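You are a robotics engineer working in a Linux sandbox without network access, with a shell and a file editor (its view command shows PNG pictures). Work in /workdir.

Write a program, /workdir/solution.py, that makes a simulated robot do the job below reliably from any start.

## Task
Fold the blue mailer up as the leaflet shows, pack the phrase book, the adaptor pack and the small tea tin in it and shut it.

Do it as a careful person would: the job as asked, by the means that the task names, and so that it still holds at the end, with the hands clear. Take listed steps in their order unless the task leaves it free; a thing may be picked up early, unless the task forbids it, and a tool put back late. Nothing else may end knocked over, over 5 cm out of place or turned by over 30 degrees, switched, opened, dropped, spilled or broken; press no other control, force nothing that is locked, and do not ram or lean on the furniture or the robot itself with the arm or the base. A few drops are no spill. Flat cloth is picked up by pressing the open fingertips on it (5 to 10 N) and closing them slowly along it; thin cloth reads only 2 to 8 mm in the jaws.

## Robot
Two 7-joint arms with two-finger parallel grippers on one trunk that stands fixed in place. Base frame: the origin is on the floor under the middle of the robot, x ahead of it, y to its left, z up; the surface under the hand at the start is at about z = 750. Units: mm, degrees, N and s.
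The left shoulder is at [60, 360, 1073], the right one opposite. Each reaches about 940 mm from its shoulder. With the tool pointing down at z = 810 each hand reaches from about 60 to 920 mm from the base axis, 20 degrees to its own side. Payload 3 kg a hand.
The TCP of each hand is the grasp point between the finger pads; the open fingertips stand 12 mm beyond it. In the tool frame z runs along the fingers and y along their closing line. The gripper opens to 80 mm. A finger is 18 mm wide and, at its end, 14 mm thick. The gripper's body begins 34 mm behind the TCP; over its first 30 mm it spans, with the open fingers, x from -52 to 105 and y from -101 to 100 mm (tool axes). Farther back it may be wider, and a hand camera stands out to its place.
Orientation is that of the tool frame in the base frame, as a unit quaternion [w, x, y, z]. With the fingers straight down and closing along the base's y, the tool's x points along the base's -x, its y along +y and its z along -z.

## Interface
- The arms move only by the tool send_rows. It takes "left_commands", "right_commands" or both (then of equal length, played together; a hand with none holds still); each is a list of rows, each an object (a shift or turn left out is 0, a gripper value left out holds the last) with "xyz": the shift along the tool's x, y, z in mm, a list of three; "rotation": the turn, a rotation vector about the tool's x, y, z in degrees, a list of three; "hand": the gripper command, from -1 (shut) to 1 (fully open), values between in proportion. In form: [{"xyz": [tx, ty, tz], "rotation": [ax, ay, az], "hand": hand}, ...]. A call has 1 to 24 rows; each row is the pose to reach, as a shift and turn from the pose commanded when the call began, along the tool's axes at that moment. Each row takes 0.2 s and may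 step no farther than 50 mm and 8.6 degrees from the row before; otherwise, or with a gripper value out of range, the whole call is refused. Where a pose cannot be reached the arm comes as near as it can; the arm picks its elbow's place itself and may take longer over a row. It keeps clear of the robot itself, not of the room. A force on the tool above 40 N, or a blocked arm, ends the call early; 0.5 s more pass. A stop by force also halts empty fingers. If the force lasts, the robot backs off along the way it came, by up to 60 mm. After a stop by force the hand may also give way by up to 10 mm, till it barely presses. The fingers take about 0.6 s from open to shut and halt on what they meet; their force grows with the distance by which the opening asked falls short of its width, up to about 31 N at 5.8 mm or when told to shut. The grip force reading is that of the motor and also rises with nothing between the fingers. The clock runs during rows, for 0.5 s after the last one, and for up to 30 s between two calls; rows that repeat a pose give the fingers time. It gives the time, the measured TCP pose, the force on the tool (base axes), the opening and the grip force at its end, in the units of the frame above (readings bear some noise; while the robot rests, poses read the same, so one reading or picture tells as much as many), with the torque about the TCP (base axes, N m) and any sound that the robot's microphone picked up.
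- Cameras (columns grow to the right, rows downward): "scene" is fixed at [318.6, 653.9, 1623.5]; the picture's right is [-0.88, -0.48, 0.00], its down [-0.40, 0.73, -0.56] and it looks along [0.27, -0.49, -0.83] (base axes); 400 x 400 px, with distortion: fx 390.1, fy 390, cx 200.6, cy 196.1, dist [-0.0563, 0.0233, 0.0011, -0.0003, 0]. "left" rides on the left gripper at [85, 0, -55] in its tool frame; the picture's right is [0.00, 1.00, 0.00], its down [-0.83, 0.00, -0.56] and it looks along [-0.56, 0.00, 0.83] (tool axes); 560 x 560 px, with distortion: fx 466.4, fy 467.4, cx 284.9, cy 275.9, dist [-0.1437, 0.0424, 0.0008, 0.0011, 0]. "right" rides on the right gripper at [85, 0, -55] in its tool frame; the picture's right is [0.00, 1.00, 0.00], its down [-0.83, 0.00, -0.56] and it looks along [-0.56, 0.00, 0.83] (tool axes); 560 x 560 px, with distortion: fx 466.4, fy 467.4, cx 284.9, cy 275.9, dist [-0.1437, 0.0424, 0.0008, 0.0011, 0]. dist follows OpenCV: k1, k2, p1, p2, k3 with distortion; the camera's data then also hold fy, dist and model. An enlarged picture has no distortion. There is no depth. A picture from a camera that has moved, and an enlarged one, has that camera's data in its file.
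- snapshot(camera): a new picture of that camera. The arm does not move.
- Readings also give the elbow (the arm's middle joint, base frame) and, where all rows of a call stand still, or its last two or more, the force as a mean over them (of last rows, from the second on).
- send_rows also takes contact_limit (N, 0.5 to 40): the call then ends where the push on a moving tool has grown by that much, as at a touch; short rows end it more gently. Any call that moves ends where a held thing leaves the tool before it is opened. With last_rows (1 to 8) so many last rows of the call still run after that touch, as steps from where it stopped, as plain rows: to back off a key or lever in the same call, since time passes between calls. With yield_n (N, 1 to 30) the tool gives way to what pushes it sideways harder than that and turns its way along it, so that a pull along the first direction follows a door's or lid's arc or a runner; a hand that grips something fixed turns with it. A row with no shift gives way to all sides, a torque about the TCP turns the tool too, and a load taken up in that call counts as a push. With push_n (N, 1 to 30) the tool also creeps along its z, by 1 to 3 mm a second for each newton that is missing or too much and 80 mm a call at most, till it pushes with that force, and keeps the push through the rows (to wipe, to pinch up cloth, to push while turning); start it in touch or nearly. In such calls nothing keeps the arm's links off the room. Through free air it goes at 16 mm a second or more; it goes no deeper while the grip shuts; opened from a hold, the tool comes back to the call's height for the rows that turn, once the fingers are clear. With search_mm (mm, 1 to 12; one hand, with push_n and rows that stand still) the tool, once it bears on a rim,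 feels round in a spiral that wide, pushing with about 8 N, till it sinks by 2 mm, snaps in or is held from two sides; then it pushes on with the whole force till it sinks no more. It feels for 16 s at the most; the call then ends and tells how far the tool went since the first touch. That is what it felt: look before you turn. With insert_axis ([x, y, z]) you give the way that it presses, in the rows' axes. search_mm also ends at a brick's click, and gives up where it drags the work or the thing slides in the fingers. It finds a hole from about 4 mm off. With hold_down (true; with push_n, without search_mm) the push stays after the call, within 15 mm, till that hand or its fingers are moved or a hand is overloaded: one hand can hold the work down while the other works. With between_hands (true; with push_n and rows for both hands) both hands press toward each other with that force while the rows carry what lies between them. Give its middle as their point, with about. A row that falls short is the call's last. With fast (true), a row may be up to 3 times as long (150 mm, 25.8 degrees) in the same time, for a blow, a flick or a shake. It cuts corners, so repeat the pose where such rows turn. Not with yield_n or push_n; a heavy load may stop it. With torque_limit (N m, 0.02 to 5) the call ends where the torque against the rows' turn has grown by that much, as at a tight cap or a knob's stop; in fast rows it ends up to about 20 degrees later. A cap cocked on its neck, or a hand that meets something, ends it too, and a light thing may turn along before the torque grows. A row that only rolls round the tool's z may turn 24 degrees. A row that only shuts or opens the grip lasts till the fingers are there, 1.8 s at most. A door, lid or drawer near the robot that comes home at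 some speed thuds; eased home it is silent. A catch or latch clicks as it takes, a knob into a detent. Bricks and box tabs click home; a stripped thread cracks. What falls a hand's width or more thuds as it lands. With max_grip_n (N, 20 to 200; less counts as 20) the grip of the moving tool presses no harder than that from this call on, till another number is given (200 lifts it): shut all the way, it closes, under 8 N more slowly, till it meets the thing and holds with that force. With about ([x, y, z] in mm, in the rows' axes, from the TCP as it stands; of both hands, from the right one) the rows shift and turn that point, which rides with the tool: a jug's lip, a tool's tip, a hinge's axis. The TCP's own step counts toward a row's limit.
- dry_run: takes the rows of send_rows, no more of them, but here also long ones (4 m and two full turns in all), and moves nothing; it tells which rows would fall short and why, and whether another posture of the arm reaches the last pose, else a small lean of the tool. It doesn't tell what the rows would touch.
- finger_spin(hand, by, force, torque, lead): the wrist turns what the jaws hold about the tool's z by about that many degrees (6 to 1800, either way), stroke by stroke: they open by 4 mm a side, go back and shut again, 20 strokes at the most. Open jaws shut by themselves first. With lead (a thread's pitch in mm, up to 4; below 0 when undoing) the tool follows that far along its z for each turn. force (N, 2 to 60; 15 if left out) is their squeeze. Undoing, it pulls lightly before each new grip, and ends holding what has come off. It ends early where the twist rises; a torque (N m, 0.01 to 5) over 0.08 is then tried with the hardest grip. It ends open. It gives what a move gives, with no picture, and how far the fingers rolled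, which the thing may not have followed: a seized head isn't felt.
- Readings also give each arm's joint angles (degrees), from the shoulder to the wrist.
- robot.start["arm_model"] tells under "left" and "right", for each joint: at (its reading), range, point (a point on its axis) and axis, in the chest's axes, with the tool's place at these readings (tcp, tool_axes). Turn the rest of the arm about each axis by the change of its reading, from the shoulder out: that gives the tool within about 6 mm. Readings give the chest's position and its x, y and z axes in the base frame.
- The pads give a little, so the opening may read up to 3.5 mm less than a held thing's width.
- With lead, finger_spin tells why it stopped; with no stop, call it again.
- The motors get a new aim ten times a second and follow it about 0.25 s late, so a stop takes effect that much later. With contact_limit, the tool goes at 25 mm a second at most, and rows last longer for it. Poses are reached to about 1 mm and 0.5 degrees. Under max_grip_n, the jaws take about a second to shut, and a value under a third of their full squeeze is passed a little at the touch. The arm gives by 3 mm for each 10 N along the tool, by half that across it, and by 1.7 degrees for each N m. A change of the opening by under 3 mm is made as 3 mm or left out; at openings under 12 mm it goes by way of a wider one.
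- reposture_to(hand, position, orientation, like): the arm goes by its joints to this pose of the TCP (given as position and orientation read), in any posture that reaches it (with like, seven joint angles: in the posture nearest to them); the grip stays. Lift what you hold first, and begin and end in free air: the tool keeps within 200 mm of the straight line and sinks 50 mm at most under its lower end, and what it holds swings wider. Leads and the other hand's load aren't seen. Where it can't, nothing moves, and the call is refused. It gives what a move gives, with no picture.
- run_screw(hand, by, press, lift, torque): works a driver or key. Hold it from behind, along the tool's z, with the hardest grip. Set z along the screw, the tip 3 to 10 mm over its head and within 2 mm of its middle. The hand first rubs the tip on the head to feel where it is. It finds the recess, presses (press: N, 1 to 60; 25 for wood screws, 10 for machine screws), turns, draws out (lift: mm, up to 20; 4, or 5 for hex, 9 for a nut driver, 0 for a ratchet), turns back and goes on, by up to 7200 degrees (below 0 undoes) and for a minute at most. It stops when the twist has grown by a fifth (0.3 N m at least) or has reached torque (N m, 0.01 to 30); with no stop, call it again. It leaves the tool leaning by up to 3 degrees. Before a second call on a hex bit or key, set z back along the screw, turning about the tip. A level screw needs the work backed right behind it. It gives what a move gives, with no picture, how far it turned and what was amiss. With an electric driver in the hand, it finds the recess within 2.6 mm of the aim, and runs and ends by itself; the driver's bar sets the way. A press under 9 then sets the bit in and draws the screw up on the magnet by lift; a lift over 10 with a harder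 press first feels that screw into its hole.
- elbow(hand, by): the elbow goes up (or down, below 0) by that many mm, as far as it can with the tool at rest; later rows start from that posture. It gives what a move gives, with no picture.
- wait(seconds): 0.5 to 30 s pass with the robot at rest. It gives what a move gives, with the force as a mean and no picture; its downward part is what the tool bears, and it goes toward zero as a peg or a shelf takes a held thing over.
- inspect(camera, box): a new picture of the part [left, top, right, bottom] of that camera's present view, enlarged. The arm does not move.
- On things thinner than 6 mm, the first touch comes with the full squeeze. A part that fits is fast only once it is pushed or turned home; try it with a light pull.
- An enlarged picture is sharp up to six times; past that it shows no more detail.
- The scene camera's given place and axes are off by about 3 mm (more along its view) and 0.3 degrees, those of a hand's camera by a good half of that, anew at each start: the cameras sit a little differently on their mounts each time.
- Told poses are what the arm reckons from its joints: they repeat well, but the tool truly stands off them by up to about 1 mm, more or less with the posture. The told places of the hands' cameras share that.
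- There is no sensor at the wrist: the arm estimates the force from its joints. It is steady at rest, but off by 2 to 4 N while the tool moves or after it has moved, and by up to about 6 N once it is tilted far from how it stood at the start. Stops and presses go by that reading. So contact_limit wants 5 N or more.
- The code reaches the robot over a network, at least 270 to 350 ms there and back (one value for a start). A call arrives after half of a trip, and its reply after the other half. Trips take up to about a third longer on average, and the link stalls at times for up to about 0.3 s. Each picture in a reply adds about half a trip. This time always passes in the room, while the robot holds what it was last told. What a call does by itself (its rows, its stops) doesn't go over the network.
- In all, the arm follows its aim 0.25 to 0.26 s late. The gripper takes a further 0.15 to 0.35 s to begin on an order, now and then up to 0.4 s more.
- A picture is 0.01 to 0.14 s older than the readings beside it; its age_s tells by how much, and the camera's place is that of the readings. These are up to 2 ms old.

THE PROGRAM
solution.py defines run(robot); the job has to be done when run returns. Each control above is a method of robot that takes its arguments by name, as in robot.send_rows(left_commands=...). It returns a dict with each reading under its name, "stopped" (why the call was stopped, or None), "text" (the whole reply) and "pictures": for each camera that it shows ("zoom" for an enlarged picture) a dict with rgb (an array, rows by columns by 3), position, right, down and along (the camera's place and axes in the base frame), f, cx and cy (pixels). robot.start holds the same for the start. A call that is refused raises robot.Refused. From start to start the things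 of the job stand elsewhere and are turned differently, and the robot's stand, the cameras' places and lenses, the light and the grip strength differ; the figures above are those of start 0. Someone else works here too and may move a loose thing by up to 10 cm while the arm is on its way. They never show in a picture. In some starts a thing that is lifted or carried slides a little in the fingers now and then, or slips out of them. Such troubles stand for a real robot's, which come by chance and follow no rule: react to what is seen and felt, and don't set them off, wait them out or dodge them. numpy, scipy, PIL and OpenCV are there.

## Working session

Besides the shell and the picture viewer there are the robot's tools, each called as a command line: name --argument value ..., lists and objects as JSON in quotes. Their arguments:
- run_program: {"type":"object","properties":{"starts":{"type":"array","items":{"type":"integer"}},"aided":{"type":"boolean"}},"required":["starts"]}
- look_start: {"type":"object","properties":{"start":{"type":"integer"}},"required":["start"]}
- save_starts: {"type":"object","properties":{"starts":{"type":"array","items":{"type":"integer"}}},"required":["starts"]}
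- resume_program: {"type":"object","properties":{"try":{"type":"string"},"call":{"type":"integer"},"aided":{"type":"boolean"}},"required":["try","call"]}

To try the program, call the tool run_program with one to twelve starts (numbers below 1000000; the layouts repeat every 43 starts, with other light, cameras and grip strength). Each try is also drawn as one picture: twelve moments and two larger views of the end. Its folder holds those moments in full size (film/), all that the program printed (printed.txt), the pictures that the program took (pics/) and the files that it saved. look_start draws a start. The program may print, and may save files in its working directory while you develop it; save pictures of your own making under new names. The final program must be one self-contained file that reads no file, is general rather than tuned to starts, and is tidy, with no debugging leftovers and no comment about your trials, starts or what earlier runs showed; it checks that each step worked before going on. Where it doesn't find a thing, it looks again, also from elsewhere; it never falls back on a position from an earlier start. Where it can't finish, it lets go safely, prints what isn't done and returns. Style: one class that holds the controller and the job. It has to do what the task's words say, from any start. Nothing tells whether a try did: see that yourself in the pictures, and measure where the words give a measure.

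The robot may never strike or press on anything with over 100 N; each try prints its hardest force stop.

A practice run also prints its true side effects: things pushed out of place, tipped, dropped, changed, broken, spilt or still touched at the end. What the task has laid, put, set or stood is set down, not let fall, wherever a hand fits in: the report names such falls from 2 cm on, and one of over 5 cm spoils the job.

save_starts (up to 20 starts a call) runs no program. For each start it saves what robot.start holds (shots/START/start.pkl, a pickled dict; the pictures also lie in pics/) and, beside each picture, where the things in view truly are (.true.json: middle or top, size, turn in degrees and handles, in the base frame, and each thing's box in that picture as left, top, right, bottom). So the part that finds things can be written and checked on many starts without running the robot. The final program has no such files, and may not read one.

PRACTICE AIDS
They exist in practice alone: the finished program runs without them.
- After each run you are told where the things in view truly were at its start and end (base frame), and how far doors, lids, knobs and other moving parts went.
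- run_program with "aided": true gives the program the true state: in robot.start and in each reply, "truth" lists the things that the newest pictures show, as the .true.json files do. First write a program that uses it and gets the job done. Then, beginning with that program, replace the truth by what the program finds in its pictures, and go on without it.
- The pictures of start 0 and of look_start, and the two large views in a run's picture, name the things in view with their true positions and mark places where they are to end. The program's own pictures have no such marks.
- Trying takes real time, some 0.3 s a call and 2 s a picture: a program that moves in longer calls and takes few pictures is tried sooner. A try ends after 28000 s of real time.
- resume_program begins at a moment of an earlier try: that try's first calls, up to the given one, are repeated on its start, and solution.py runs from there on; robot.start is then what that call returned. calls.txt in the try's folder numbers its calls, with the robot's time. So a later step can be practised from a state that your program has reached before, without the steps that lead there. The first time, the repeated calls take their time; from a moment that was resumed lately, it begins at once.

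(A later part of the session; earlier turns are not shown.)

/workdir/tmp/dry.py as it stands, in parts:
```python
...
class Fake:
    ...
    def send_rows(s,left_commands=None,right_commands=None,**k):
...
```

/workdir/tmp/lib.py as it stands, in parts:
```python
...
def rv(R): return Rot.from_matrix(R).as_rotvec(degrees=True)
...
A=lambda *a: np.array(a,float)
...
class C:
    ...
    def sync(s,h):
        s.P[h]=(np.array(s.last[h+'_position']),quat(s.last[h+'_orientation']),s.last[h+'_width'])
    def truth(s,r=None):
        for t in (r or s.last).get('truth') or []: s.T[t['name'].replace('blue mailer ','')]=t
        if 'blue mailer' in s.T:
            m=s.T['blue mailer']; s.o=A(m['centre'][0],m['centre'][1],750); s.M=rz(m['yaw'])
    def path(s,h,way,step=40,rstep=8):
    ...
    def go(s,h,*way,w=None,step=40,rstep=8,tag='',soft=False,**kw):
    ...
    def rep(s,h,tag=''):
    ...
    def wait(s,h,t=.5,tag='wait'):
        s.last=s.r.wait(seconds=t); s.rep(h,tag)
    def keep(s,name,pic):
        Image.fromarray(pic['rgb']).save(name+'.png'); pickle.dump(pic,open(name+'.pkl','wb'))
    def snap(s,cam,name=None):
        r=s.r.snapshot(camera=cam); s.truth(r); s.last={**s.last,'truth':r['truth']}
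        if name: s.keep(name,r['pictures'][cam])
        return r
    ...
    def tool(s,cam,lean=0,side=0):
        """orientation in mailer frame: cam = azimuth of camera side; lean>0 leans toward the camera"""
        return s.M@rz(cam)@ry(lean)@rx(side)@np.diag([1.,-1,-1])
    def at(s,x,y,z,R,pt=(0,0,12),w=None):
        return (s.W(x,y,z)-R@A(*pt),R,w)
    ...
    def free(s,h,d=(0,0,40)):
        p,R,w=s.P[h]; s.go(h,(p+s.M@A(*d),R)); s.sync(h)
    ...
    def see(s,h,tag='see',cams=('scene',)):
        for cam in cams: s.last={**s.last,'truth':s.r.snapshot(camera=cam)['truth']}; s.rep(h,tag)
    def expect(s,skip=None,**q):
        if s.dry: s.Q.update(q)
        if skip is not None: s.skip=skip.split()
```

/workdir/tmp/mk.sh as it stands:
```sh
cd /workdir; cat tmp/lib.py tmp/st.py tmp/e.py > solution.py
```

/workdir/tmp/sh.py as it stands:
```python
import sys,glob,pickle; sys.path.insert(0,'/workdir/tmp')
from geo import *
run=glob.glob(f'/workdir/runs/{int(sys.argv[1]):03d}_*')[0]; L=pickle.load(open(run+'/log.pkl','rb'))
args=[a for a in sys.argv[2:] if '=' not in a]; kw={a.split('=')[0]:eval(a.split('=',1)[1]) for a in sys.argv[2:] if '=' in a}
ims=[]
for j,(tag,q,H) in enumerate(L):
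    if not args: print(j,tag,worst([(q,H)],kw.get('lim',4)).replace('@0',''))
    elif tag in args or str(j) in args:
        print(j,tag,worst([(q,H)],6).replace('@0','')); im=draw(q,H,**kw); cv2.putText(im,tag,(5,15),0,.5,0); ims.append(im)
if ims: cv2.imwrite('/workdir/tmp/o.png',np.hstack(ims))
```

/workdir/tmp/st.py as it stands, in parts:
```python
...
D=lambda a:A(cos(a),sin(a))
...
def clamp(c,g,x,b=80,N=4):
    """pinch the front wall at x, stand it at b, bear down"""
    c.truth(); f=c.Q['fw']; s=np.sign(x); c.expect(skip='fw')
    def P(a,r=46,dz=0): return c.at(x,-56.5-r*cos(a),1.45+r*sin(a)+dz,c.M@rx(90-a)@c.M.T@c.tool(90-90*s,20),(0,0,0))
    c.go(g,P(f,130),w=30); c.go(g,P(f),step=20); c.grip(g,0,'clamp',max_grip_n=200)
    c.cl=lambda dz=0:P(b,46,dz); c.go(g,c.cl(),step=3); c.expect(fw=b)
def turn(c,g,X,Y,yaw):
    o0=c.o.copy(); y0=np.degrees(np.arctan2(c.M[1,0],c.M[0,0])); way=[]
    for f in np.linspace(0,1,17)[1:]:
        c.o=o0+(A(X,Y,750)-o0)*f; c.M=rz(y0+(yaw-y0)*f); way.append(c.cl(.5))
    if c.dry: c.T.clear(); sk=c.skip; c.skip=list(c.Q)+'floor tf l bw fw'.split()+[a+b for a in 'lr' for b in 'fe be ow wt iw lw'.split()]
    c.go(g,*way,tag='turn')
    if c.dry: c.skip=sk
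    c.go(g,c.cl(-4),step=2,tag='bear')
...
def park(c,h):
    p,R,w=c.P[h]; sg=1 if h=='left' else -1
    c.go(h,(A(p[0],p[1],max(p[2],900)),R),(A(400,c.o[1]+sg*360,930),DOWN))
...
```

resume_program --try "051_start18" --call 87 --aided true

```text
start 18: the program ran to its end; ended at 227 s after 18 calls; force stops 0; side effects: gift box left dust is still touched; gift box left back ear is still touched; gift box right side is still touched; gift box right inner is still touched; picture: runs/052_start18/film.png
truly, at the start (base frame, mm): blue mailer middle [481.0, 73.0, 751.0], turned 8.0 degrees; phrase book middle [441.0, -316.0, 762.0], turned 159.0 degrees; blue mailer inside top [480.0, 77.0, 753.0], turned 8.0 degrees; adaptor pack middle [480.0, -229.0, 763.0], turned 152.0 degrees; small tea tin middle [514.0, -154.0, 762.0], turned 156.0 degrees; gift tray middle [473.0, -245.0, 754.0], turned 156.0 degrees; blue mailer right back ear middle [583.0, 173.0, 751.0], turned to 0.0 degrees (shut 90.0, open 0.0); blue mailer back wall middle [469.0, 158.0, 751.0], turned to -0.0 degrees (shut 90.0, open 0.0); blue mailer right outer wall middle [602.0, 90.0, 751.0], turned to -0.0 degrees (shut 90.0, open 0.0); blue mailer right lid wing middle [559.0, 256.0, 751.0], turned to 0.0 degrees (shut 90.0, open 0.0); blue mailer right wall top middle [634.0, 95.0, 751.0], turned to 0.0 degrees (shut 90.0, open 0.0); blue mailer lid middle [457.0, 241.0, 751.0], turned to -0.0 degrees (shut 90.0, open 0.0); blue mailer right inner wall middle [666.0, 100.0, 751.0], turned to 0.0 degrees (shut 90.0, open 0.0); blue mailer right front ear middle [607.0, 6.0, 751.0], turned to -0.0 degrees (shut 90.0, open 0.0); blue mailer front wall middle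 [493.0, -12.0, 751.0], turned to 0.0 degrees (shut 90.0, open 0.0); leaflet middle [818.0, 230.0, 883.0], turned -90.0 degrees
truly, at the end (base frame, mm): blue mailer middle [432.0, 210.0, 751.0], turned -96.0 degrees; phrase book middle [441.0, -316.0, 762.0], turned 159.0 degrees; blue mailer inside top [436.0, 210.0, 753.0], turned -96.0 degrees; small tea tin middle [514.0, -154.0, 762.0], turned 156.0 degrees; blue mailer right inner wall middle [425.0, 136.0, 790.0], turned to 98.9 degrees (shut 90.0, open 0.0); blue mailer right outer wall middle [423.0, 117.0, 781.0], turned to 88.7 degrees (shut 90.0, open 0.0); blue mailer right wall top middle [423.0, 119.0, 812.0], turned to 49.8 degrees (shut 90.0, open 0.0); blue mailer right back ear middle [455.0, 117.0, 779.0], turned to 89.4 degrees (shut 90.0, open 0.0); blue mailer right front ear middle [385.0, 124.0, 784.0], turned to 89.1 degrees (shut 90.0, open 0.0); blue mailer left outer wall middle [445.0, 332.0, 752.0], turned to 0.9 degrees (shut 90.0, open 0.0); blue mailer left wall top middle [448.0, 364.0, 752.0], turned to 0.0 degrees (shut 90.0, open 0.0); blue mailer left inner wall middle [451.0, 396.0, 753.0], turned to 0.0 degrees (shut 90.0, open 0.0); blue mailer back wall middle [489.0, 204.0, 781.0], turned to 89.3 degrees (shut 90.0, open 0.0); blue mailer front wall middle [370.0, 216.0, 780.0], turned to 77.2 degrees (shut 90.0, open 0.0); blue mailer right lid wing middle [502.0, 99.0, 860.0], turned to 0.0 degrees (shut 90.0, open 0.0); blue mailer left front ear middle [381.0, 331.0, 778.0], turned to -1.2 degrees (shut 90.0, open 0.0)
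truly, parts that move: blue mailer right back ear turns from 90 (shut) to 0 (open) degrees: 0 at the start, 0 to 89.5 on the way, 89.4 at the end; blue mailer back wall turns from 90 (shut) to 0 (open) degrees: -0 at the start, -0 to 89.4 on the way, 89.3 at the end; blue mailer right outer wall turns from 90 (shut) to 0 (open) degrees: -0 at the start, -0.3 to 89.6 on the way, 88.7 at the end; blue mailer right lid wing turns from 90 (shut) to 0 (open) degrees: 0 at the start, 0 to 0 on the way, 0 at the end; blue mailer right wall top turns from 90 (shut) to 0 (open) degrees: 0 at the start, 0 to 72 on the way, 49.8 at the end; blue mailer lid turns from 90 (shut) to 0 (open) degrees: -0 at the start, -25 to -0 on the way, -24.7 at the end; blue mailer right inner wall turns from 90 (shut) to 0 (open) degrees: 0 at the start, -1.4 to 98.9 on the way, 98.9 at the end; blue mailer right front ear turns from 90 (shut) to 0 (open) degrees: -0 at the start, -1.2 to 139 on the way, 89.1 at the end
see l e 0,0,0 r 0,0,0 F -5,-0,11 w2.9 g32 | 0,0,2 -90 0 bw=65 fw=80 rbe=78 rfe=79 rwt=22
see l e 0,0,0 r 0,0,0 F -5,-0,11 w2.9 g32 | 0,0,2 -90 0 bw=65 fw=80 rbe=78 rfe=79 rwt=22
see l e 0,0,0 r 0,0,0 F -5,-0,11 w2.9 g32 | 0,0,2 -90 0 bw=65 fw=80 rbe=78 rfe=79 rwt=22
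unclamp l e 0,0,0 r 0,0,0 F -2,0,0 w25.8 g0 | 0,0,1 -90 0 bw=65 fw=79 rbe=78 rfe=79 rwt=22
near l e 2,1,-4 r -0,-0,-0 F -1,0,1 w40.0 g0 | 0,0,1 -90 0 bw=65 rbe=78 rfe=79 rwt=22
fork l e 3,0,-4 r -0,-0,-0 F -0,-1,1 w40.0 g0 | 0,0,1 -90 0 bw=65 l=-13 rfe=79 rwt=22
pinch l e 3,0,-4 r -0,-0,-0 F -0,-2,3 w2.7 g32 | -5,4,4 -95 2 bw=89 lbe=5 l=-25 rbe=78 rwt=22
up l e 3,0,-4 r -0,0,-0 F 1,2,0 w2.7 g32 | -6,-9,5 -96 2 bw=88 lbe=6 l=-25 rbe=78 rwt=22
bear l e 2,0,-2 r -0,-0,-0 F 2,1,5 w2.7 g32 | -6,-9,5 -96 2 bw=89 lbe=5 l=-25 rbe=78 rwt=22
see l e 2,0,-2 r -0,-0,-0 F 2,1,5 w2.7 g32 | -6,-9,5 -96 2 bw=89 lbe=5 l=-25 rbe=78 rwt=22
under r e -0,1,0 r -0,-0,0 F 1,0,-1 w0.0 g23 oF 2,2,5 | 0,0,5 -96 2 bw=89 lbe=6 rbe=78 rfe=79 rwt=22
o50 r e 1,0,-0 r -0,-0,0 F 3,2,-1 w0.0 g23 oF 1,2,5 | 0,0,5 -96 2 lbe=5 rbe=84 rfe=79 riw=9 row=39 rwt=48
o90 r e 0,0,-0 r 0,-0,0 F 2,1,2 w44.5 g0 oF 0,0,6 | 0,0,4 -96 2 lbe=5 rbe=89 rfe=87 riw=8 row=83 rwt=47
p85 r e 0,1,1 r 0,0,0 F 1,2,4 w44.5 g0 oF 2,1,7 | -0,1,3 -95 1 bw=89 lbe=5 rbe=89 rfe=89 riw=20 row=84 rwt=72
over r e 0,0,1 r -0,-0,0 F 1,3,3 w33.8 g0 oF 2,1,8 | -0,1,1 -95 0 bw=89 lbe=5 rbe=90 rfe=96 riw=60 row=90 rwt=57
SHORT r e 0,0,0 r 0,0,0 F 2,3,3 w27.9 g3 oF 0,1,8 right hand out of reach, approached as far as the arm can: row 5 (row 5: the arm would meet the other arm; short by 3.0 mm and 2.0 degrees) | -1,-0,1 -96 0 bw=89 fw=77 lbe=6 rbe=89 rfe=89 riw=99 row=89 rwt=50
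```

```bash
cd /workdir; ls runs/052_start18/film runs/052_start18/pics; tail -12 runs/052_start18/calls.txt; python3 tmp/sh.py 52 o90 p85 over SHORT az=-90 el=0 sc=3 "c=(80,0,50)"
```

```text
runs/052_start18/film:
00_124s.png
01_133s.png
02_142s.png
03_150s.png
04_159s.png
05_168s.png
06_180s.png
07_191s.png
08_199s.png
09_210s.png
10_222s.png
11_227s.png

runs/052_start18/pics:
121_left.json
121_left.png
122_right.json
122_right.png
123_scene.json
123_scene.png
133_right.json
133_right.png
94 205.5 s send_rows
95 206.9 s send_rows
96 208.5 s send_rows
97 210.4 s send_rows
98 211.6 s send_rows
99 212.0 s snapshot
100 215.2 s send_rows
101 217.7 s send_rows
102 220.7 s send_rows
103 222.4 s send_rows
104 224.0 s send_rows
105 227.0 s send_rows
12 o90 0block/llw:-1 0mid+/lbe:-1 0mid-/lbe:0 0tip+/lbe:-0 0tip-/lbe:0 0up+/lbe:-1 0up-/lbe:1 1tip+/riw:1
13 p85 0block/llw:-1 0mid+/lbe:0 0mid-/lbe:-1 0tip+/lbe:0 0tip-/lbe:-1 0up+/lbe:0 0up-/lbe:-1 1tip+/riw:1 1tip-/row:6
14 over 0block/llw:-1 0mid+/lbe:0 0mid-/lbe:-1 0tip+/lbe:0 0tip-/lbe:-1 0up+/lbe:0 0up-/lbe:-0 1tip+/riw:-1 1tip-/rbe:5 1tip-/row:2 1tip-/rwt:6
15 SHORT 0block/llw:-1 0mid+/lbe:-0 0mid-/lbe:0 0tip+/lbe:-0 0tip-/lbe:0 0up+/lbe:-0 0up-/lbe:0 1mid-/row:3 1tip+/riw:-1 1tip-/rbe:3 1tip-/rfe:3 1tip-/row:0 1up-/row:4 1up-/rwt:4
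```

View /workdir/tmp/o.png

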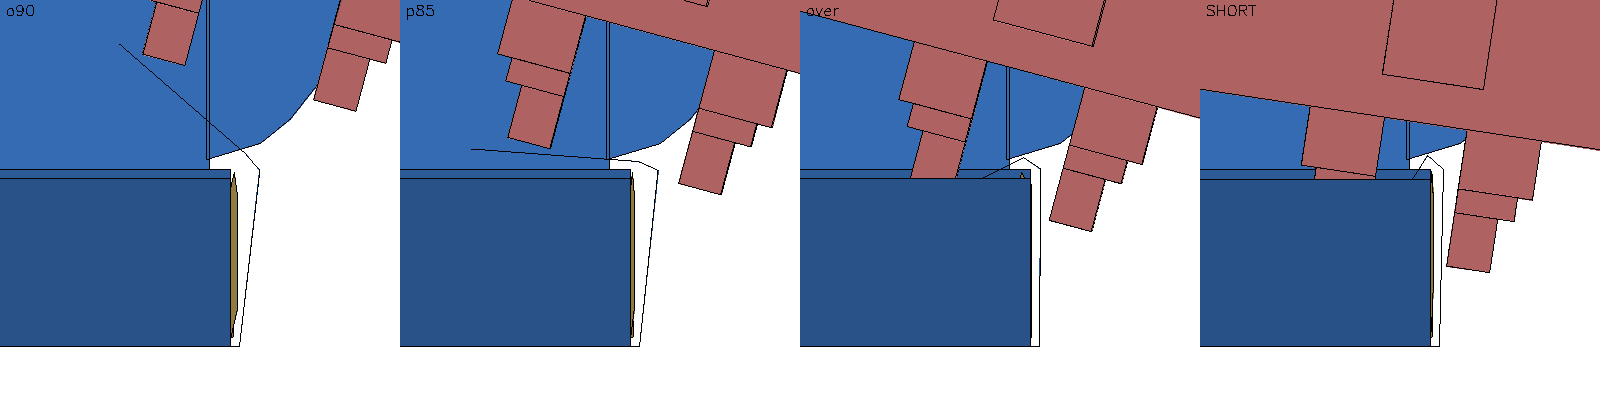

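```bash
cd /workdir; cat > tmp/e.py <<'E'
def run(robot):
    c=C(robot); c.only='fw bw l rfe rbe lbe row rwt riw'.split()
    for cam in ('left','right'): c.snap(cam,cam)
    r=robot.inspect(camera='right',box=[130,200,410,480]); c.keep('z1',r['pictures']['zoom'])
    c.see('right',cams=('right',)); c.sync('right')
    print([t for t in c.last['truth'] if 'right' in t['name']])
E
sh tmp/mk.sh
```

```text
(no output)
```

resume_program --try "052_start18" --call 105 --aided true

```text
start 18: the program ran to its end; ended at 230 s after 4 calls; force stops 0; side effects: gift box left dust is still touched; gift box left back ear is still touched; gift box right side is still touched; gift box right inner is still touched; picture: runs/053_start18/film.png
truly, at the start (base frame, mm): blue mailer middle [481.0, 73.0, 751.0], turned 8.0 degrees; phrase book middle [441.0, -316.0, 762.0], turned 159.0 degrees; blue mailer inside top [480.0, 77.0, 753.0], turned 8.0 degrees; adaptor pack middle [480.0, -229.0, 763.0], turned 152.0 degrees; small tea tin middle [514.0, -154.0, 762.0], turned 156.0 degrees; gift tray middle [473.0, -245.0, 754.0], turned 156.0 degrees; blue mailer right back ear middle [583.0, 173.0, 751.0], turned to 0.0 degrees (shut 90.0, open 0.0); blue mailer back wall middle [469.0, 158.0, 751.0], turned to -0.0 degrees (shut 90.0, open 0.0); blue mailer right outer wall middle [602.0, 90.0, 751.0], turned to -0.0 degrees (shut 90.0, open 0.0); blue mailer right lid wing middle [559.0, 256.0, 751.0], turned to 0.0 degrees (shut 90.0, open 0.0); blue mailer right wall top middle [634.0, 95.0, 751.0], turned to 0.0 degrees (shut 90.0, open 0.0); blue mailer lid middle [457.0, 241.0, 751.0], turned to -0.0 degrees (shut 90.0, open 0.0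); blue mailer right inner wall middle [666.0, 100.0, 751.0], turned to 0.0 degrees (shut 90.0, open 0.0); blue mailer right front ear middle [607.0, 6.0, 751.0], turned to -0.0 degrees (shut 90.0, open 0.0); blue mailer front wall middle [493.0, -12.0, 751.0], turned to 0.0 degrees (shut 90.0, open 0.0); leaflet middle [818.0, 230.0, 883.0], turned -90.0 degrees
truly, at the end (base frame, mm): blue mailer middle [432.0, 210.0, 751.0], turned -96.0 degrees; phrase book middle [441.0, -316.0, 762.0], turned 159.0 degrees; blue mailer inside top [436.0, 210.0, 753.0], turned -96.0 degrees; blue mailer left back ear middle [498.0, 319.0, 779.0], turned to 5.5 degrees (shut 90.0, open 0.0); blue mailer right inner wall middle [425.0, 136.0, 790.0], turned to 99.1 degrees (shut 90.0, open 0.0); blue mailer right outer wall middle [423.0, 117.0, 781.0], turned to 88.7 degrees (shut 90.0, open 0.0); blue mailer right wall top middle [423.0, 119.0, 812.0], turned to 50.4 degrees (shut 90.0, open 0.0); blue mailer right back ear middle [455.0, 117.0, 779.0], turned to 89.4 degrees (shut 90.0, open 0.0); blue mailer right front ear middle [385.0, 124.0, 784.0], turned to 89.2 degrees (shut 90.0, open 0.0); blue mailer left outer wall middle [445.0, 332.0, 752.0], turned to 0.9 degrees (shut 90.0, open 0.0); blue mailer left wall top middle [448.0, 364.0, 752.0], turned to 0.0 degrees (shut 90.0, open 0.0); blue mailer left inner wall middle [451.0, 396.0, 753.0], turned to 0.0 degrees (shut 90.0, open 0.0); blue mailer back wall middle [489.0, 204.0, 781.0], turned to 89.3 degrees (shut 90.0, open 0.0); blue mailer front wall middle [370.0, 216.0, 780.0], turned to 77.6 degrees (shut 90.0, open 0.0); blue mailer right lid wing middle [502.0, 99.0, 860.0], turned to 0.0 degrees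 (shut 90.0, open 0.0); blue mailer left front ear middle [381.0, 331.0, 778.0], turned to -1.2 degrees (shut 90.0, open 0.0)
truly, parts that move: blue mailer right back ear turns from 90 (shut) to 0 (open) degrees: 0 at the start, 0 to 89.5 on the way, 89.4 at the end; blue mailer back wall turns from 90 (shut) to 0 (open) degrees: -0 at the start, -0 to 89.4 on the way, 89.3 at the end; blue mailer right outer wall turns from 90 (shut) to 0 (open) degrees: -0 at the start, -0.3 to 89.6 on the way, 88.7 at the end; blue mailer right lid wing turns from 90 (shut) to 0 (open) degrees: 0 at the start, 0 to 0 on the way, 0 at the end; blue mailer right wall top turns from 90 (shut) to 0 (open) degrees: 0 at the start, 0 to 72 on the way, 50.4 at the end; blue mailer lid turns from 90 (shut) to 0 (open) degrees: -0 at the start, -25 to -0 on the way, -24.7 at the end; blue mailer right inner wall turns from 90 (shut) to 0 (open) degrees: 0 at the start, -1.4 to 99.1 on the way, 99.1 at the end; blue mailer right front ear turns from 90 (shut) to 0 (open) degrees: -0 at the start, -0 to 96 on the way, 89.2 at the end
see r e 0,0,0 r 0,0,0 F 2,3,3 w27.9 g3 oF 0,1,8 right hand out of reach, approached as far as the arm can: row 5 (row 5: the arm would meet the other arm; short by 3.0 mm and 2.0 degrees) | 0,0,1 -96 0 bw=89 fw=78 lbe=6 rbe=89 rfe=89 riw=99 row=89 rwt=50
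[{'name': 'blue mailer right inner wall', 'centre': [425.0, 136.0, 790.0], 'handles': [[426.0, 147.0, 772.0]], 'moves': 'turns', 'axis': [-0.99, 0.1, 0.0], 'pivot': [423.0, 121.0, 814.0], 'now': 99.1, 'shut_open': [90.0, 0.0]}, {'name': 'blue mailer right outer wall', 'centre': [423.0, 117.0, 781.0], 'moves': 'turns', 'axis': [-0.99, 0.1, 0.0], 'pivot': [423.0, 117.0, 752.0], 'now': 88.7, 'shut_open': [90.0, 0.0]}, {'name': 'blue mailer right wall top', 'centre': [423.0, 119.0, 812.0], 'moves': 'turns', 'axis': [-0.99, 0.1, 0.0], 'pivot': [423.0, 116.0, 809.0], 'now': 50.3, 'shut_open': [90.0, 0.0]}, {'name': 'blue mailer right back ear', 'centre': [455.0, 117.0, 779.0], 'handles': [[435.0, 119.0, 776.0]], 'moves': 'turns', 'axis': [-0.01, 0.0, -1.0], 'pivot': [480.0, 115.0, 781.0], 'now': 89.4, 'shut_open': [90.0, 0.0]}, {'name': 'blue mailer right front ear', 'centre': [385.0, 124.0, 784.0], 'handles': [[405.0, 122.0, 784.0]], 'moves': 'turns', 'axis': [-0.21, 0.02, 0.98], 'pivot': [360.0, 127.0, 781.0], 'now': 89.2, 'shut_open': [90.0, 0.0]}, {'name': 'blue mailer right lid wing', 'centre': [502.0, 99.0, 860.0], 'handles': [[504.0, 79.0, 871.0]], 'moves': 'turns', 'axis': [-0.41, 0.04, -0.91], 'pivot': [503.0, 120.0, 858.0], 'now': 0.0, 'shut_open': [90.0, 0.0]}]
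```

```bash
cd /workdir/runs/053_start18; python3 -c "
from PIL import Image
ims=[Image.open(n+'.png').resize((560,560)) for n in ('left','right','z1')]
o=Image.new('RGB',(1680,560))
for i,m in enumerate(ims): o.paste(m.point(lambda v:int(255*(v/255)**.6)),(560*i,0))
o.save('/workdir/tmp/o.png')"
```

```text
(no output)
```

View /workdir/tmp/o.png

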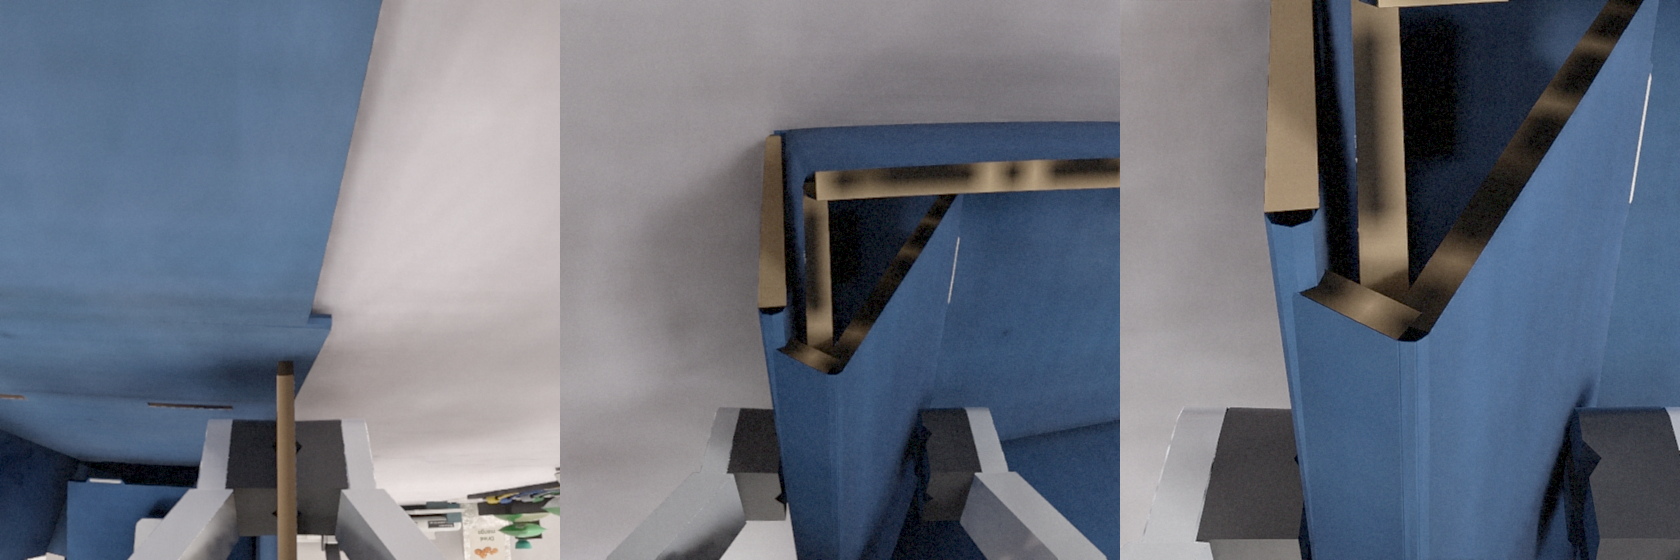

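```bash
cd /workdir; python3 -c "
from PIL import Image
ims=[Image.open('runs/052_start18/film/'+n).convert('RGB').resize((560,560)) for n in ('09_210s.png','11_227s.png')]
o=Image.new('RGB',(1120,560))
for i,m in enumerate(ims): o.paste(m,(560*i,0))
o.save('/workdir/tmp/o.png')"; cat runs/053_start18/pics/*left.json | head -c 900; ls runs/053_start18
```

```text
{"position": [499.4, 427.2, 785.1], "right": [1.0, -0.0062, -0.005], "down": [0.0014, -0.4679, 0.8837], "along": [-0.0078, -0.8837, -0.4679], "f": 466.4, "cx": 284.9, "cy": 275.9, "fy": 467.4, "dist": [-0.1437, 0.0424, 0.0008, 0.0011, 0], "model": "radial", "age_s": 0.027}calls.txt
film
film.png
left.pkl
left.png
log.pkl
pics
printed.txt
right.pkl
right.png
solution.py
z1.pkl
z1.png
```

View /workdir/tmp/o.png

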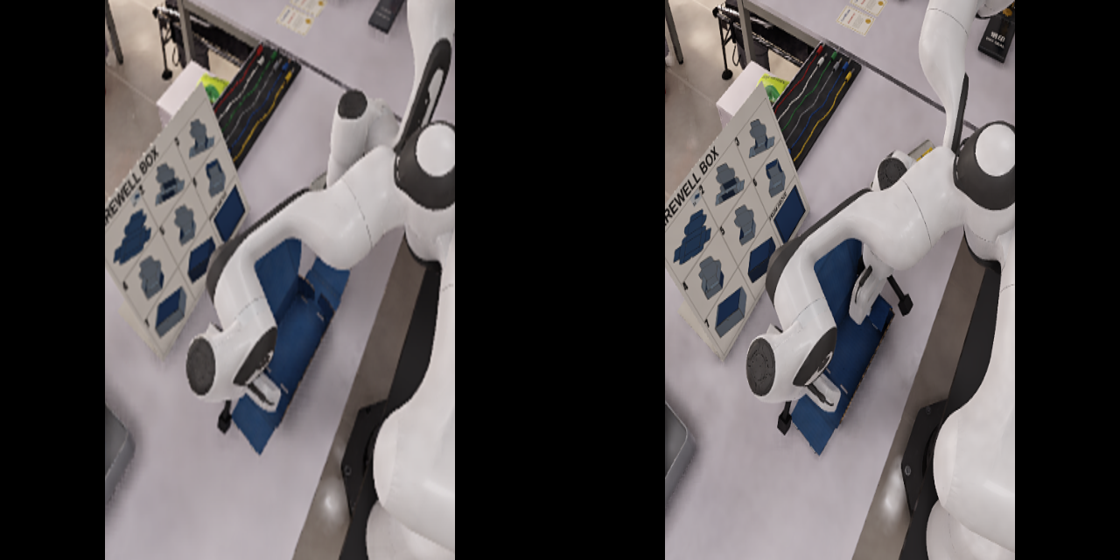

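```bash
cd /workdir; for r in 032 044; do echo == $r; cut -c1-170 runs/${r}_*/printed.txt | head -22; done; cat runs/032_*/solution.py | sed -n '/^def run/,$p'
```

```text
== 032
hold l e 1,0,7 r 0,-0,-0 F -5,-3,22 w0.0 g23 | 0,0,2 0 0 fw=69
over135 r e -1,-2,2 r -0,0,0 F 3,-10,0 w0.3 g0 oF -4,-1,22 | 0,1,4 0 2 bw=2 fw=136 lfe=-2 rfe=-2
wait r e -1,-2,2 r -0,0,0 F 3,-8,0 w0.3 g0 oF -4,-1,21 | 0,1,4 0 2 bw=2 fw=136 lfe=-4 rfe=-4
rel r e -1,0,0 r 0,0,-0 F 0,-1,-1 w0.5 g0 oF -4,-0,22 | 0,1,2 0 0 fw=81
STOP stopped in row 16 (right hand): the force on the tool changed by as much as was asked; the commanded
stop r e 0,0,0 r 0,0,0 F 1,-5,5 w0.3 g0 oF 0,2,6 | 2,5,1 -1 0 fw=138 lfe=-8 rfe=-8
== 044
hold l e 0,1,6 r 0,-1,-0 F -7,2,22 w28.4 g0 | 0,0,1 0 0 
push r e 0,-4,0 r -0,0,-0 F 1,-10,3 w62.6 g0 oF -3,4,20 | 1,2,1 -1 0 
a60 r e 0,-3,2 r 0,0,-0 F -0,-10,7 w62.6 g0 oF -3,4,20 | 1,2,1 -1 0 fw=58
wait r e 0,-2,3 r 0,0,-0 F 0,-9,7 w62.6 g0 oF -3,5,20 | 1,2,1 -1 0 fw=58
off r e -2,-1,-0 r 0,0,-0 F 0,0,1 w63.9 g0 oF -4,5,20 | 1,2,1 -1 0 fw=28
p45 r e -1,-1,-0 r -0,0,0 F 2,-2,-2 w0.0 g18 oF -3,4,20 | 0,0,1 -1 0 fw=45
p90 r e -1,-1,0 r -0,0,0 F 1,-6,0 w0.0 g19 oF -4,4,20 | 0,0,1 -1 0 fw=90
p137 r e -0,-1,2 r -0,-0,0 F 1,-7,2 w0.0 g18 oF -3,4,20 | 0,0,1 -1 0 fw=135 lfe=-2 rfe=-2
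wait r e -0,-1,2 r -0,-0,0 F 1,-6,2 w0.0 g18 oF -3,4,20 | 0,0,1 -1 0 fw=136 lfe=-3 rfe=-3
rel r e -1,-1,0 r -0,-0,0 F 2,-1,-1 w0.0 g18 oF -3,5,19 | 0,0,1 -1 0 fw=78
hold r e -1,0,9 r 0,0,0 F -2,-6,19 w29.9 g0 oF -2,-3,1 | 0,1,1 0 0 fw=78
push l e 0,1,0 r -0,0,-0 F -1,1,2 w0.0 g25 oF -2,-5,18 | 0,0,1 0 0 fw=78
l44 l e 0,1,2 r 0,0,-0 F -3,3,4 w0.0 g25 oF -1,-5,18 | 0,0,1 -1 0 bw=3 fw=78 l=46 tf=7
wait l e 0,1,2 r 0,0,-0 F -3,3,4 w0.0 g25 oF -1,-5,19 | 0,0,1 -1 0 bw=3 fw=78 l=46 tf=7
off l e 1,0,0 r -0,0,-0 F -1,-2,3 w0.0 g25 oF -2,-6,19 | 0,0,1 -1 0 fw=78 l=20
see l e 1,0,0 r -0,0,-0 F -1,-2,3 w0.0 g25 oF -2,-6,19 | 0,0,1 -1 0 fw=78 l=20
fork l e 0,1,1 r -0,0,-0 F 0,-1,0 w36.0 g0 oF -1,-5,18 | 0,0,1 -1 0 fw=78 l=20
pinch l e 1,-2,0 r -1,0,-0 F -1,-4,0 w2.9 g32 oF -0,-3,18 | 0,0,1 -1 0 fw=78 l=12 tf=31
[  0.7 253.   50.9]
taut l e 1,-1,-0 r -0,0,-0 F -0,-3,-1 w2.9 g32 oF 0,-2,18 | -0,1,1 -1 0 fw=78 l=20 tf=23
[  0.7 246.9  69.8]
r30 l e 1,-1,-1 r 0,-0,-0 F -0,-6,-10 w2.9 g32 oF 0,0,18 | -0,1,2 -1 0 bw=14 fw=78 l=22 tf=-11
def run(robot):
    c=C(robot); h='right'; g='left'
    c.free(h,(0,-10,40)); c.go(h,c.at(0,-200,150,c.tool(-90,15)),w=0)
    Rh=c.tool(90,22,10); hx=-30
    c.go(g,c.at(hx,45,80,Rh),c.at(hx,45,20,Rh),w=0); c.go(g,c.at(hx,45,9,Rh),step=6)
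    c.go(g,c.at(hx,45,7-7,Rh),step=3,tag='hold')
    X=-25
    for top in (135,150,165):
        c.truth(); a=c.ang('front wall'); R=c.tool(-90,22,10)
        def over(a,r=44,off=1.5):
            return c.at(X,-56.5-r*cos(a)-off*sin(a),1.4+r*sin(a)-off*cos(a),R,(np.interp(a,(110,160),(-9,-2)),0,12))
        c.go(h,c.at(X,-120,90,R),over(a,44,25))
        c.go(h,*[over(b) for b in np.linspace(a,top,14)],step=8,tag='over%d'%top,contact_limit=20)
        c.wait(h,8)
        c.go(h,*[over(b) for b in np.linspace(top,top-80,10)],c.at(X,-120,90,R),tag='rel')
```

```bash
cd /workdir
cat >> tmp/lib.py <<'E'
    def go2(s,wl,wr,tag='',step=40,**kw):
        """both hands, waypoints in pairs"""
        P={'left':[],'right':[]}; keep=dict(s.P)
        for a,b in zip(wl,wr):
            seg={h:s.path(h,[q],step) for h,q in (('left',a),('right',b))}; n=max(map(len,seg.values()))
            for h in P:
                P[h]+=seg[h]+[seg[h][-1]]*(n-len(seg[h])); e=seg[h][-1]; s.P[h]=(e[0],e[1],s.P[h][2] if e[2] is None else e[2])
        s.P=keep
        for i in range(0,len(P['left']),24):
            cmd={}
            for h in P:
                pa,Ra,wa=s.P[h]; rows=[]
                for q,Q,v in P[h][i:i+24]:
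                    r=dict(xyz=list(Ra.T@(q-pa)),rotation=list(rv(Ra.T@Q)))
                    if v is not None: r['hand']=float(np.clip(v/40-1,-1,1)); wa=v
                    rows.append(r)
                cmd[h+'_commands']=rows; s.P[h]=(q,Q,wa)
            s.last=s.r.send_rows(**cmd,**kw)
            if s.last['stopped'] or 'short by' in s.last['text']:
                print('STOP',s.last['stopped']); s.sync('left'); s.sync('right'); s.rep('left','stop'); raise SystemExit
        if tag: s.rep('left',tag)
E
cat >> tmp/st.py <<'E'
def squeeze(c,top=148):
    c.truth(); F=(-8.5,0,11); c.expect(skip='tf l llw rlw')
    def P(k,b,d=(0,0)):
        v=A(56.5,1.45)+46*D(b)+1.45*D(b-90)+d; return c.at(0,k*v[0],v[1],c.tool(90*k,35),F,0)
    c.go('right',P(-1,70,(30,70)),P(-1,70,(15,0))); c.go('left',P(1,60,(30,0)),step=20)
    two=lambda bs,tag:(c.expect(fw=bs[-1],bw=bs[-1],l=min(0,97-bs[-1])),c.go2([P(1,b) for b in bs],[P(-1,b) for b in bs],tag))
    two([68,75,82,90,98,106,114,120],'s120'); two([125,130,134,138],'s138'); two(np.linspace(138,top,5)[1:],'s%d'%top); c.wait('left',8)
    c.expect(bw=95,l=10); c.go('left',*[P(1,b) for b in (140,130,120,110,100,95)],tag='lid'); c.wait('left',3)
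    c.expect(bw=88,fw=88,l=-6)
    c.go2([P(1,85),P(1,75),P(1,70,(20,0)),P(1,70,(50,0)),P(1,70,(90,0)),P(1,70,(120,0))],[P(-1,b) for b in (135,120,105,90,75,70)],'rel')
E
cat > tmp/e.py <<'E'
def run(robot):
    c=C(robot); c.expect(fw=78,bw=72,l=-13,tf=-14); c.see('left')
    if c.dry: c.go('right',c.at(0,-33,90,c.tool(-90)),tag='x'); c.go('left',c.at(0,200,45,c.tool(90,35)),tag='x')
    c.sync('right'); c.free('right',(0,0,90)); squeeze(c); c.wait('left',5)
    print(c.last['left_elbow'],c.last['right_elbow']) if not c.dry else 0
    park(c,'right'); c.go('left',c.at(0,290,45,c.tool(90,35)),c.at(0,280,250,c.tool(135)),c.at(-65,-60,250,c.tool(180)))
    clamp(c,'left',-65,86); turn(c,'left',440,200,-90); c.see('left')
    print(c.last['left_elbow'],c.last['right_elbow']) if not c.dry else 0
E
sh tmp/mk.sh; python3 tmp/dry.py "draw=('s120','s148','lid')" "view=dict(az=0,el=0,sc=1.1)" | grep -v '^x'
```

```text
time 59x: l.cam/o.wrist:-9@11
x: l.block/tf:-9@9 l.body/l:3@8 l.body/o.wrist:-19@2 l.body/tf:-20@8 l.cam/o.wrist:-12@0 l.cam/tf:-4@6 l.mid+/tf:-4@6 l.mid-/l:-3@8 l.mid-/o.wrist:-2@3 l.tip-/o.wrist:-4@3 l.up+/tf:-2@6 l.up-/l:-5@8 l.up-/o.wrist:-7@3 l.up-/tf:-6@8 l.wrist/o.wrist:1@2
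lid: l.body/bw:4@0 l.mid+/bw:-4@2 l.mid-/bw:-4@2 l.up+/bw:-9@0 l.up-/bw:-9@0
rel: r.body/fw:5@0 r.mid+/fw:-5@1 r.mid-/fw:-5@1 r.up+/fw:-5@0 r.up-/fw:-5@0
turn: lJ6:0@5 lREACH:-25@15
bear: lJ6:0@0 lREACH:-26@2
```

resume_program --try "050_start18" --call 58 --aided true

```text
start 18: the program ran to its end; ended at 183 s after 21 calls; force stops 0; side effects: gift box front is still touched; picture: runs/054_start18/film.png
truly, at the start (base frame, mm): blue mailer middle [481.0, 73.0, 751.0], turned 8.0 degrees; phrase book middle [441.0, -316.0, 762.0], turned 159.0 degrees; blue mailer inside top [480.0, 77.0, 753.0], turned 8.0 degrees; adaptor pack middle [480.0, -229.0, 763.0], turned 152.0 degrees; small tea tin middle [514.0, -154.0, 762.0], turned 156.0 degrees; gift tray middle [473.0, -245.0, 754.0], turned 156.0 degrees; blue mailer right back ear middle [583.0, 173.0, 751.0], turned to 0.0 degrees (shut 90.0, open 0.0); blue mailer back wall middle [469.0, 158.0, 751.0], turned to -0.0 degrees (shut 90.0, open 0.0); blue mailer right outer wall middle [602.0, 90.0, 751.0], turned to -0.0 degrees (shut 90.0, open 0.0); blue mailer right lid wing middle [559.0, 256.0, 751.0], turned to 0.0 degrees (shut 90.0, open 0.0); blue mailer right wall top middle [634.0, 95.0, 751.0], turned to 0.0 degrees (shut 90.0, open 0.0); blue mailer lid middle [457.0, 241.0, 751.0], turned to -0.0 degrees (shut 90.0, open 0.0); blue mailer right inner wall middle [666.0, 100.0, 751.0], turned to 0.0 degrees (shut 90.0, open 0.0); blue mailer right front ear middle [607.0, 6.0, 751.0], turned to -0.0 degrees (shut 90.0, open 0.0); blue mailer front wall middle [493.0, -12.0, 751.0], turned to 0.0 degrees (shut 90.0, open 0.0); leaflet middle [818.0, 230.0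, 883.0], turned -90.0 degrees
truly, at the end (base frame, mm): blue mailer middle [441.0, 201.0, 752.0], turned -90.0 degrees; phrase book middle [441.0, -316.0, 762.0], turned 159.0 degrees; blue mailer inside top [445.0, 201.0, 753.0], turned -90.0 degrees; adaptor pack middle [480.0, -229.0, 763.0], turned 152.0 degrees; small tea tin middle [514.0, -154.0, 762.0], turned 156.0 degrees; blue mailer left front ear middle [382.0, 316.0, 779.0], turned to -0.7 degrees (shut 90.0, open 0.0); blue mailer left outer wall middle [441.0, 323.0, 752.0], turned to 0.1 degrees (shut 90.0, open 0.0); blue mailer left wall top middle [440.0, 356.0, 752.0], turned to -0.0 degrees (shut 90.0, open 0.0); blue mailer left back ear middle [506.0, 316.0, 778.0], turned to -7.3 degrees (shut 90.0, open 0.0); blue mailer back wall middle [503.0, 201.0, 780.0], turned to 77.7 degrees (shut 90.0, open 0.0); blue mailer left inner wall middle [440.0, 387.0, 752.0], turned to -0.0 degrees (shut 90.0, open 0.0); blue mailer left lid wing middle [534.0, 304.0, 858.0], turned to 0.0 degrees (shut 90.0, open 0.0); blue mailer lid middle [534.0, 201.0, 857.0], turned to -14.1 degrees (shut 90.0, open 0.0); gift tray middle [473.0, -245.0, 754.0], turned 156.0 degrees; blue mailer right back ear middle [506.0, 86.0, 778.0], turned to -7.3 degrees (shut 90.0, open 0.0); blue mailer right lid wing middle [535.0, 98.0, 858.0], turned to 0.0 degrees (shut 90.0, open 0.0)
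truly, parts that move: blue mailer right back ear turns from 90 (shut) to 0 (open) degrees: 0 at the start, -7.3 to 0 on the way, -7.3 at the end; blue mailer back wall turns from 90 (shut) to 0 (open) degrees: -0 at the start, -0 to 144.5 on the way, 77.7 at the end; blue mailer right outer wall turns from 90 (shut) to 0 (open) degrees: -0 at the start, -0 to 0.1 on the way, 0.1 at the end; blue mailer right lid wing turns from 90 (shut) to 0 (open) degrees: 0 at the start, 0 to 0 on the way, 0 at the end; blue mailer right wall top turns from 90 (shut) to 0 (open) degrees: 0 at the start, 0 to 0 on the way, 0 at the end; blue mailer lid turns from 90 (shut) to 0 (open) degrees: -0 at the start, -32.7 to -0 on the way, -14.1 at the end; blue mailer right inner wall turns from 90 (shut) to 0 (open) degrees: 0 at the start, 0 to 0 on the way, 0 at the end; blue mailer right front ear turns from 90 (shut) to 0 (open) degrees: -0 at the start, -14.1 to -0 on the way, -0.7 at the end
see l e 0,0,0 r 0,0,0 F 1,-2,0 w0.0 g25 oF -1,-8,24 | 0,0,1 -1 0 bw=72 fw=78 l=-13 tf=-14
s120 l e 0,1,-0 r -0,0,-0 F 1,3,2 w0.0 g25 oF 2,-4,1 | -0,3,1 -1 0 bw=124 fw=118 l=-11 tf=-14
s138 l e 0,3,2 r -0,0,-0 F -2,8,10 w0.0 g25 oF -0,-5,4 | -0,2,1 -1 0 bw=137 fw=136 lbe=-2 l=-19 tf=-14
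s148 l e 0,5,5 r -0,0,0 F -5,13,18 w0.0 g25 oF -2,-12,9 | -0,2,1 -1 0 bw=142 fw=141 lbe=-10 lfe=-7 l=-29 rfe=-7 tf=-14
wait l e 0,4,4 r -0,0,0 F -3,10,15 w0.0 g26 oF -1,-9,7 | -0,2,1 -1 0 bw=144 fw=143 lbe=-19 lfe=-14 l=-33 rfe=-14 tf=-14
lid l e 1,0,-1 r -0,0,-0 F 1,2,1 w0.0 g25 oF -0,-4,6 | -0,4,1 -1 0 bw=102 fw=143 lbe=-7 lfe=-14 l=-14 rfe=-14 tf=-14
wait l e 1,0,-1 r -0,0,-0 F 2,2,1 w0.0 g25 oF -0,-4,6 | -0,4,1 -1 0 bw=102 fw=143 lbe=-7 lfe=-14 l=-14 rfe=-14 tf=-14
rel l e 0,1,-0 r -0,0,-0 F 0,1,-2 w0.0 g25 | -0,9,1 -1 0 bw=83 fw=85 lbe=-7 l=-14 tf=-14
wait l e 0,0,-0 r -0,0,-0 F 0,1,-2 w0.0 g25 | -0,9,1 -1 0 bw=83 fw=85 lbe=-7 l=-14 tf=-14
[252.1, 280.1, 1325.0] [337.0, -304.0, 1236.0]
clamp l e 0,0,-0 r 0,0,0 F -1,0,3 w2.9 g32 | 0,0,2 -1 0 bw=82 fw=85 lbe=-7 l=-14 tf=-14
turn l e 0,0,0 r -0,0,-0 F 1,2,0 w2.9 g32 | 0,0,2 -90 1 bw=78 fw=85 lbe=-7 l=-14 tf=-14
bear l e -0,0,3 r 0,0,-0 F 2,2,12 w2.9 g32 | -1,1,2 -90 0 bw=78 fw=86 lbe=-7 l=-14 tf=-14
see l e -0,0,3 r 0,0,-0 F 2,2,12 w2.9 g32 | -1,1,2 -90 0 bw=78 fw=86 lbe=-7 l=-14
[9.0, 39.9, 1109.9] [120.0, -444.0, 1382.8]
```

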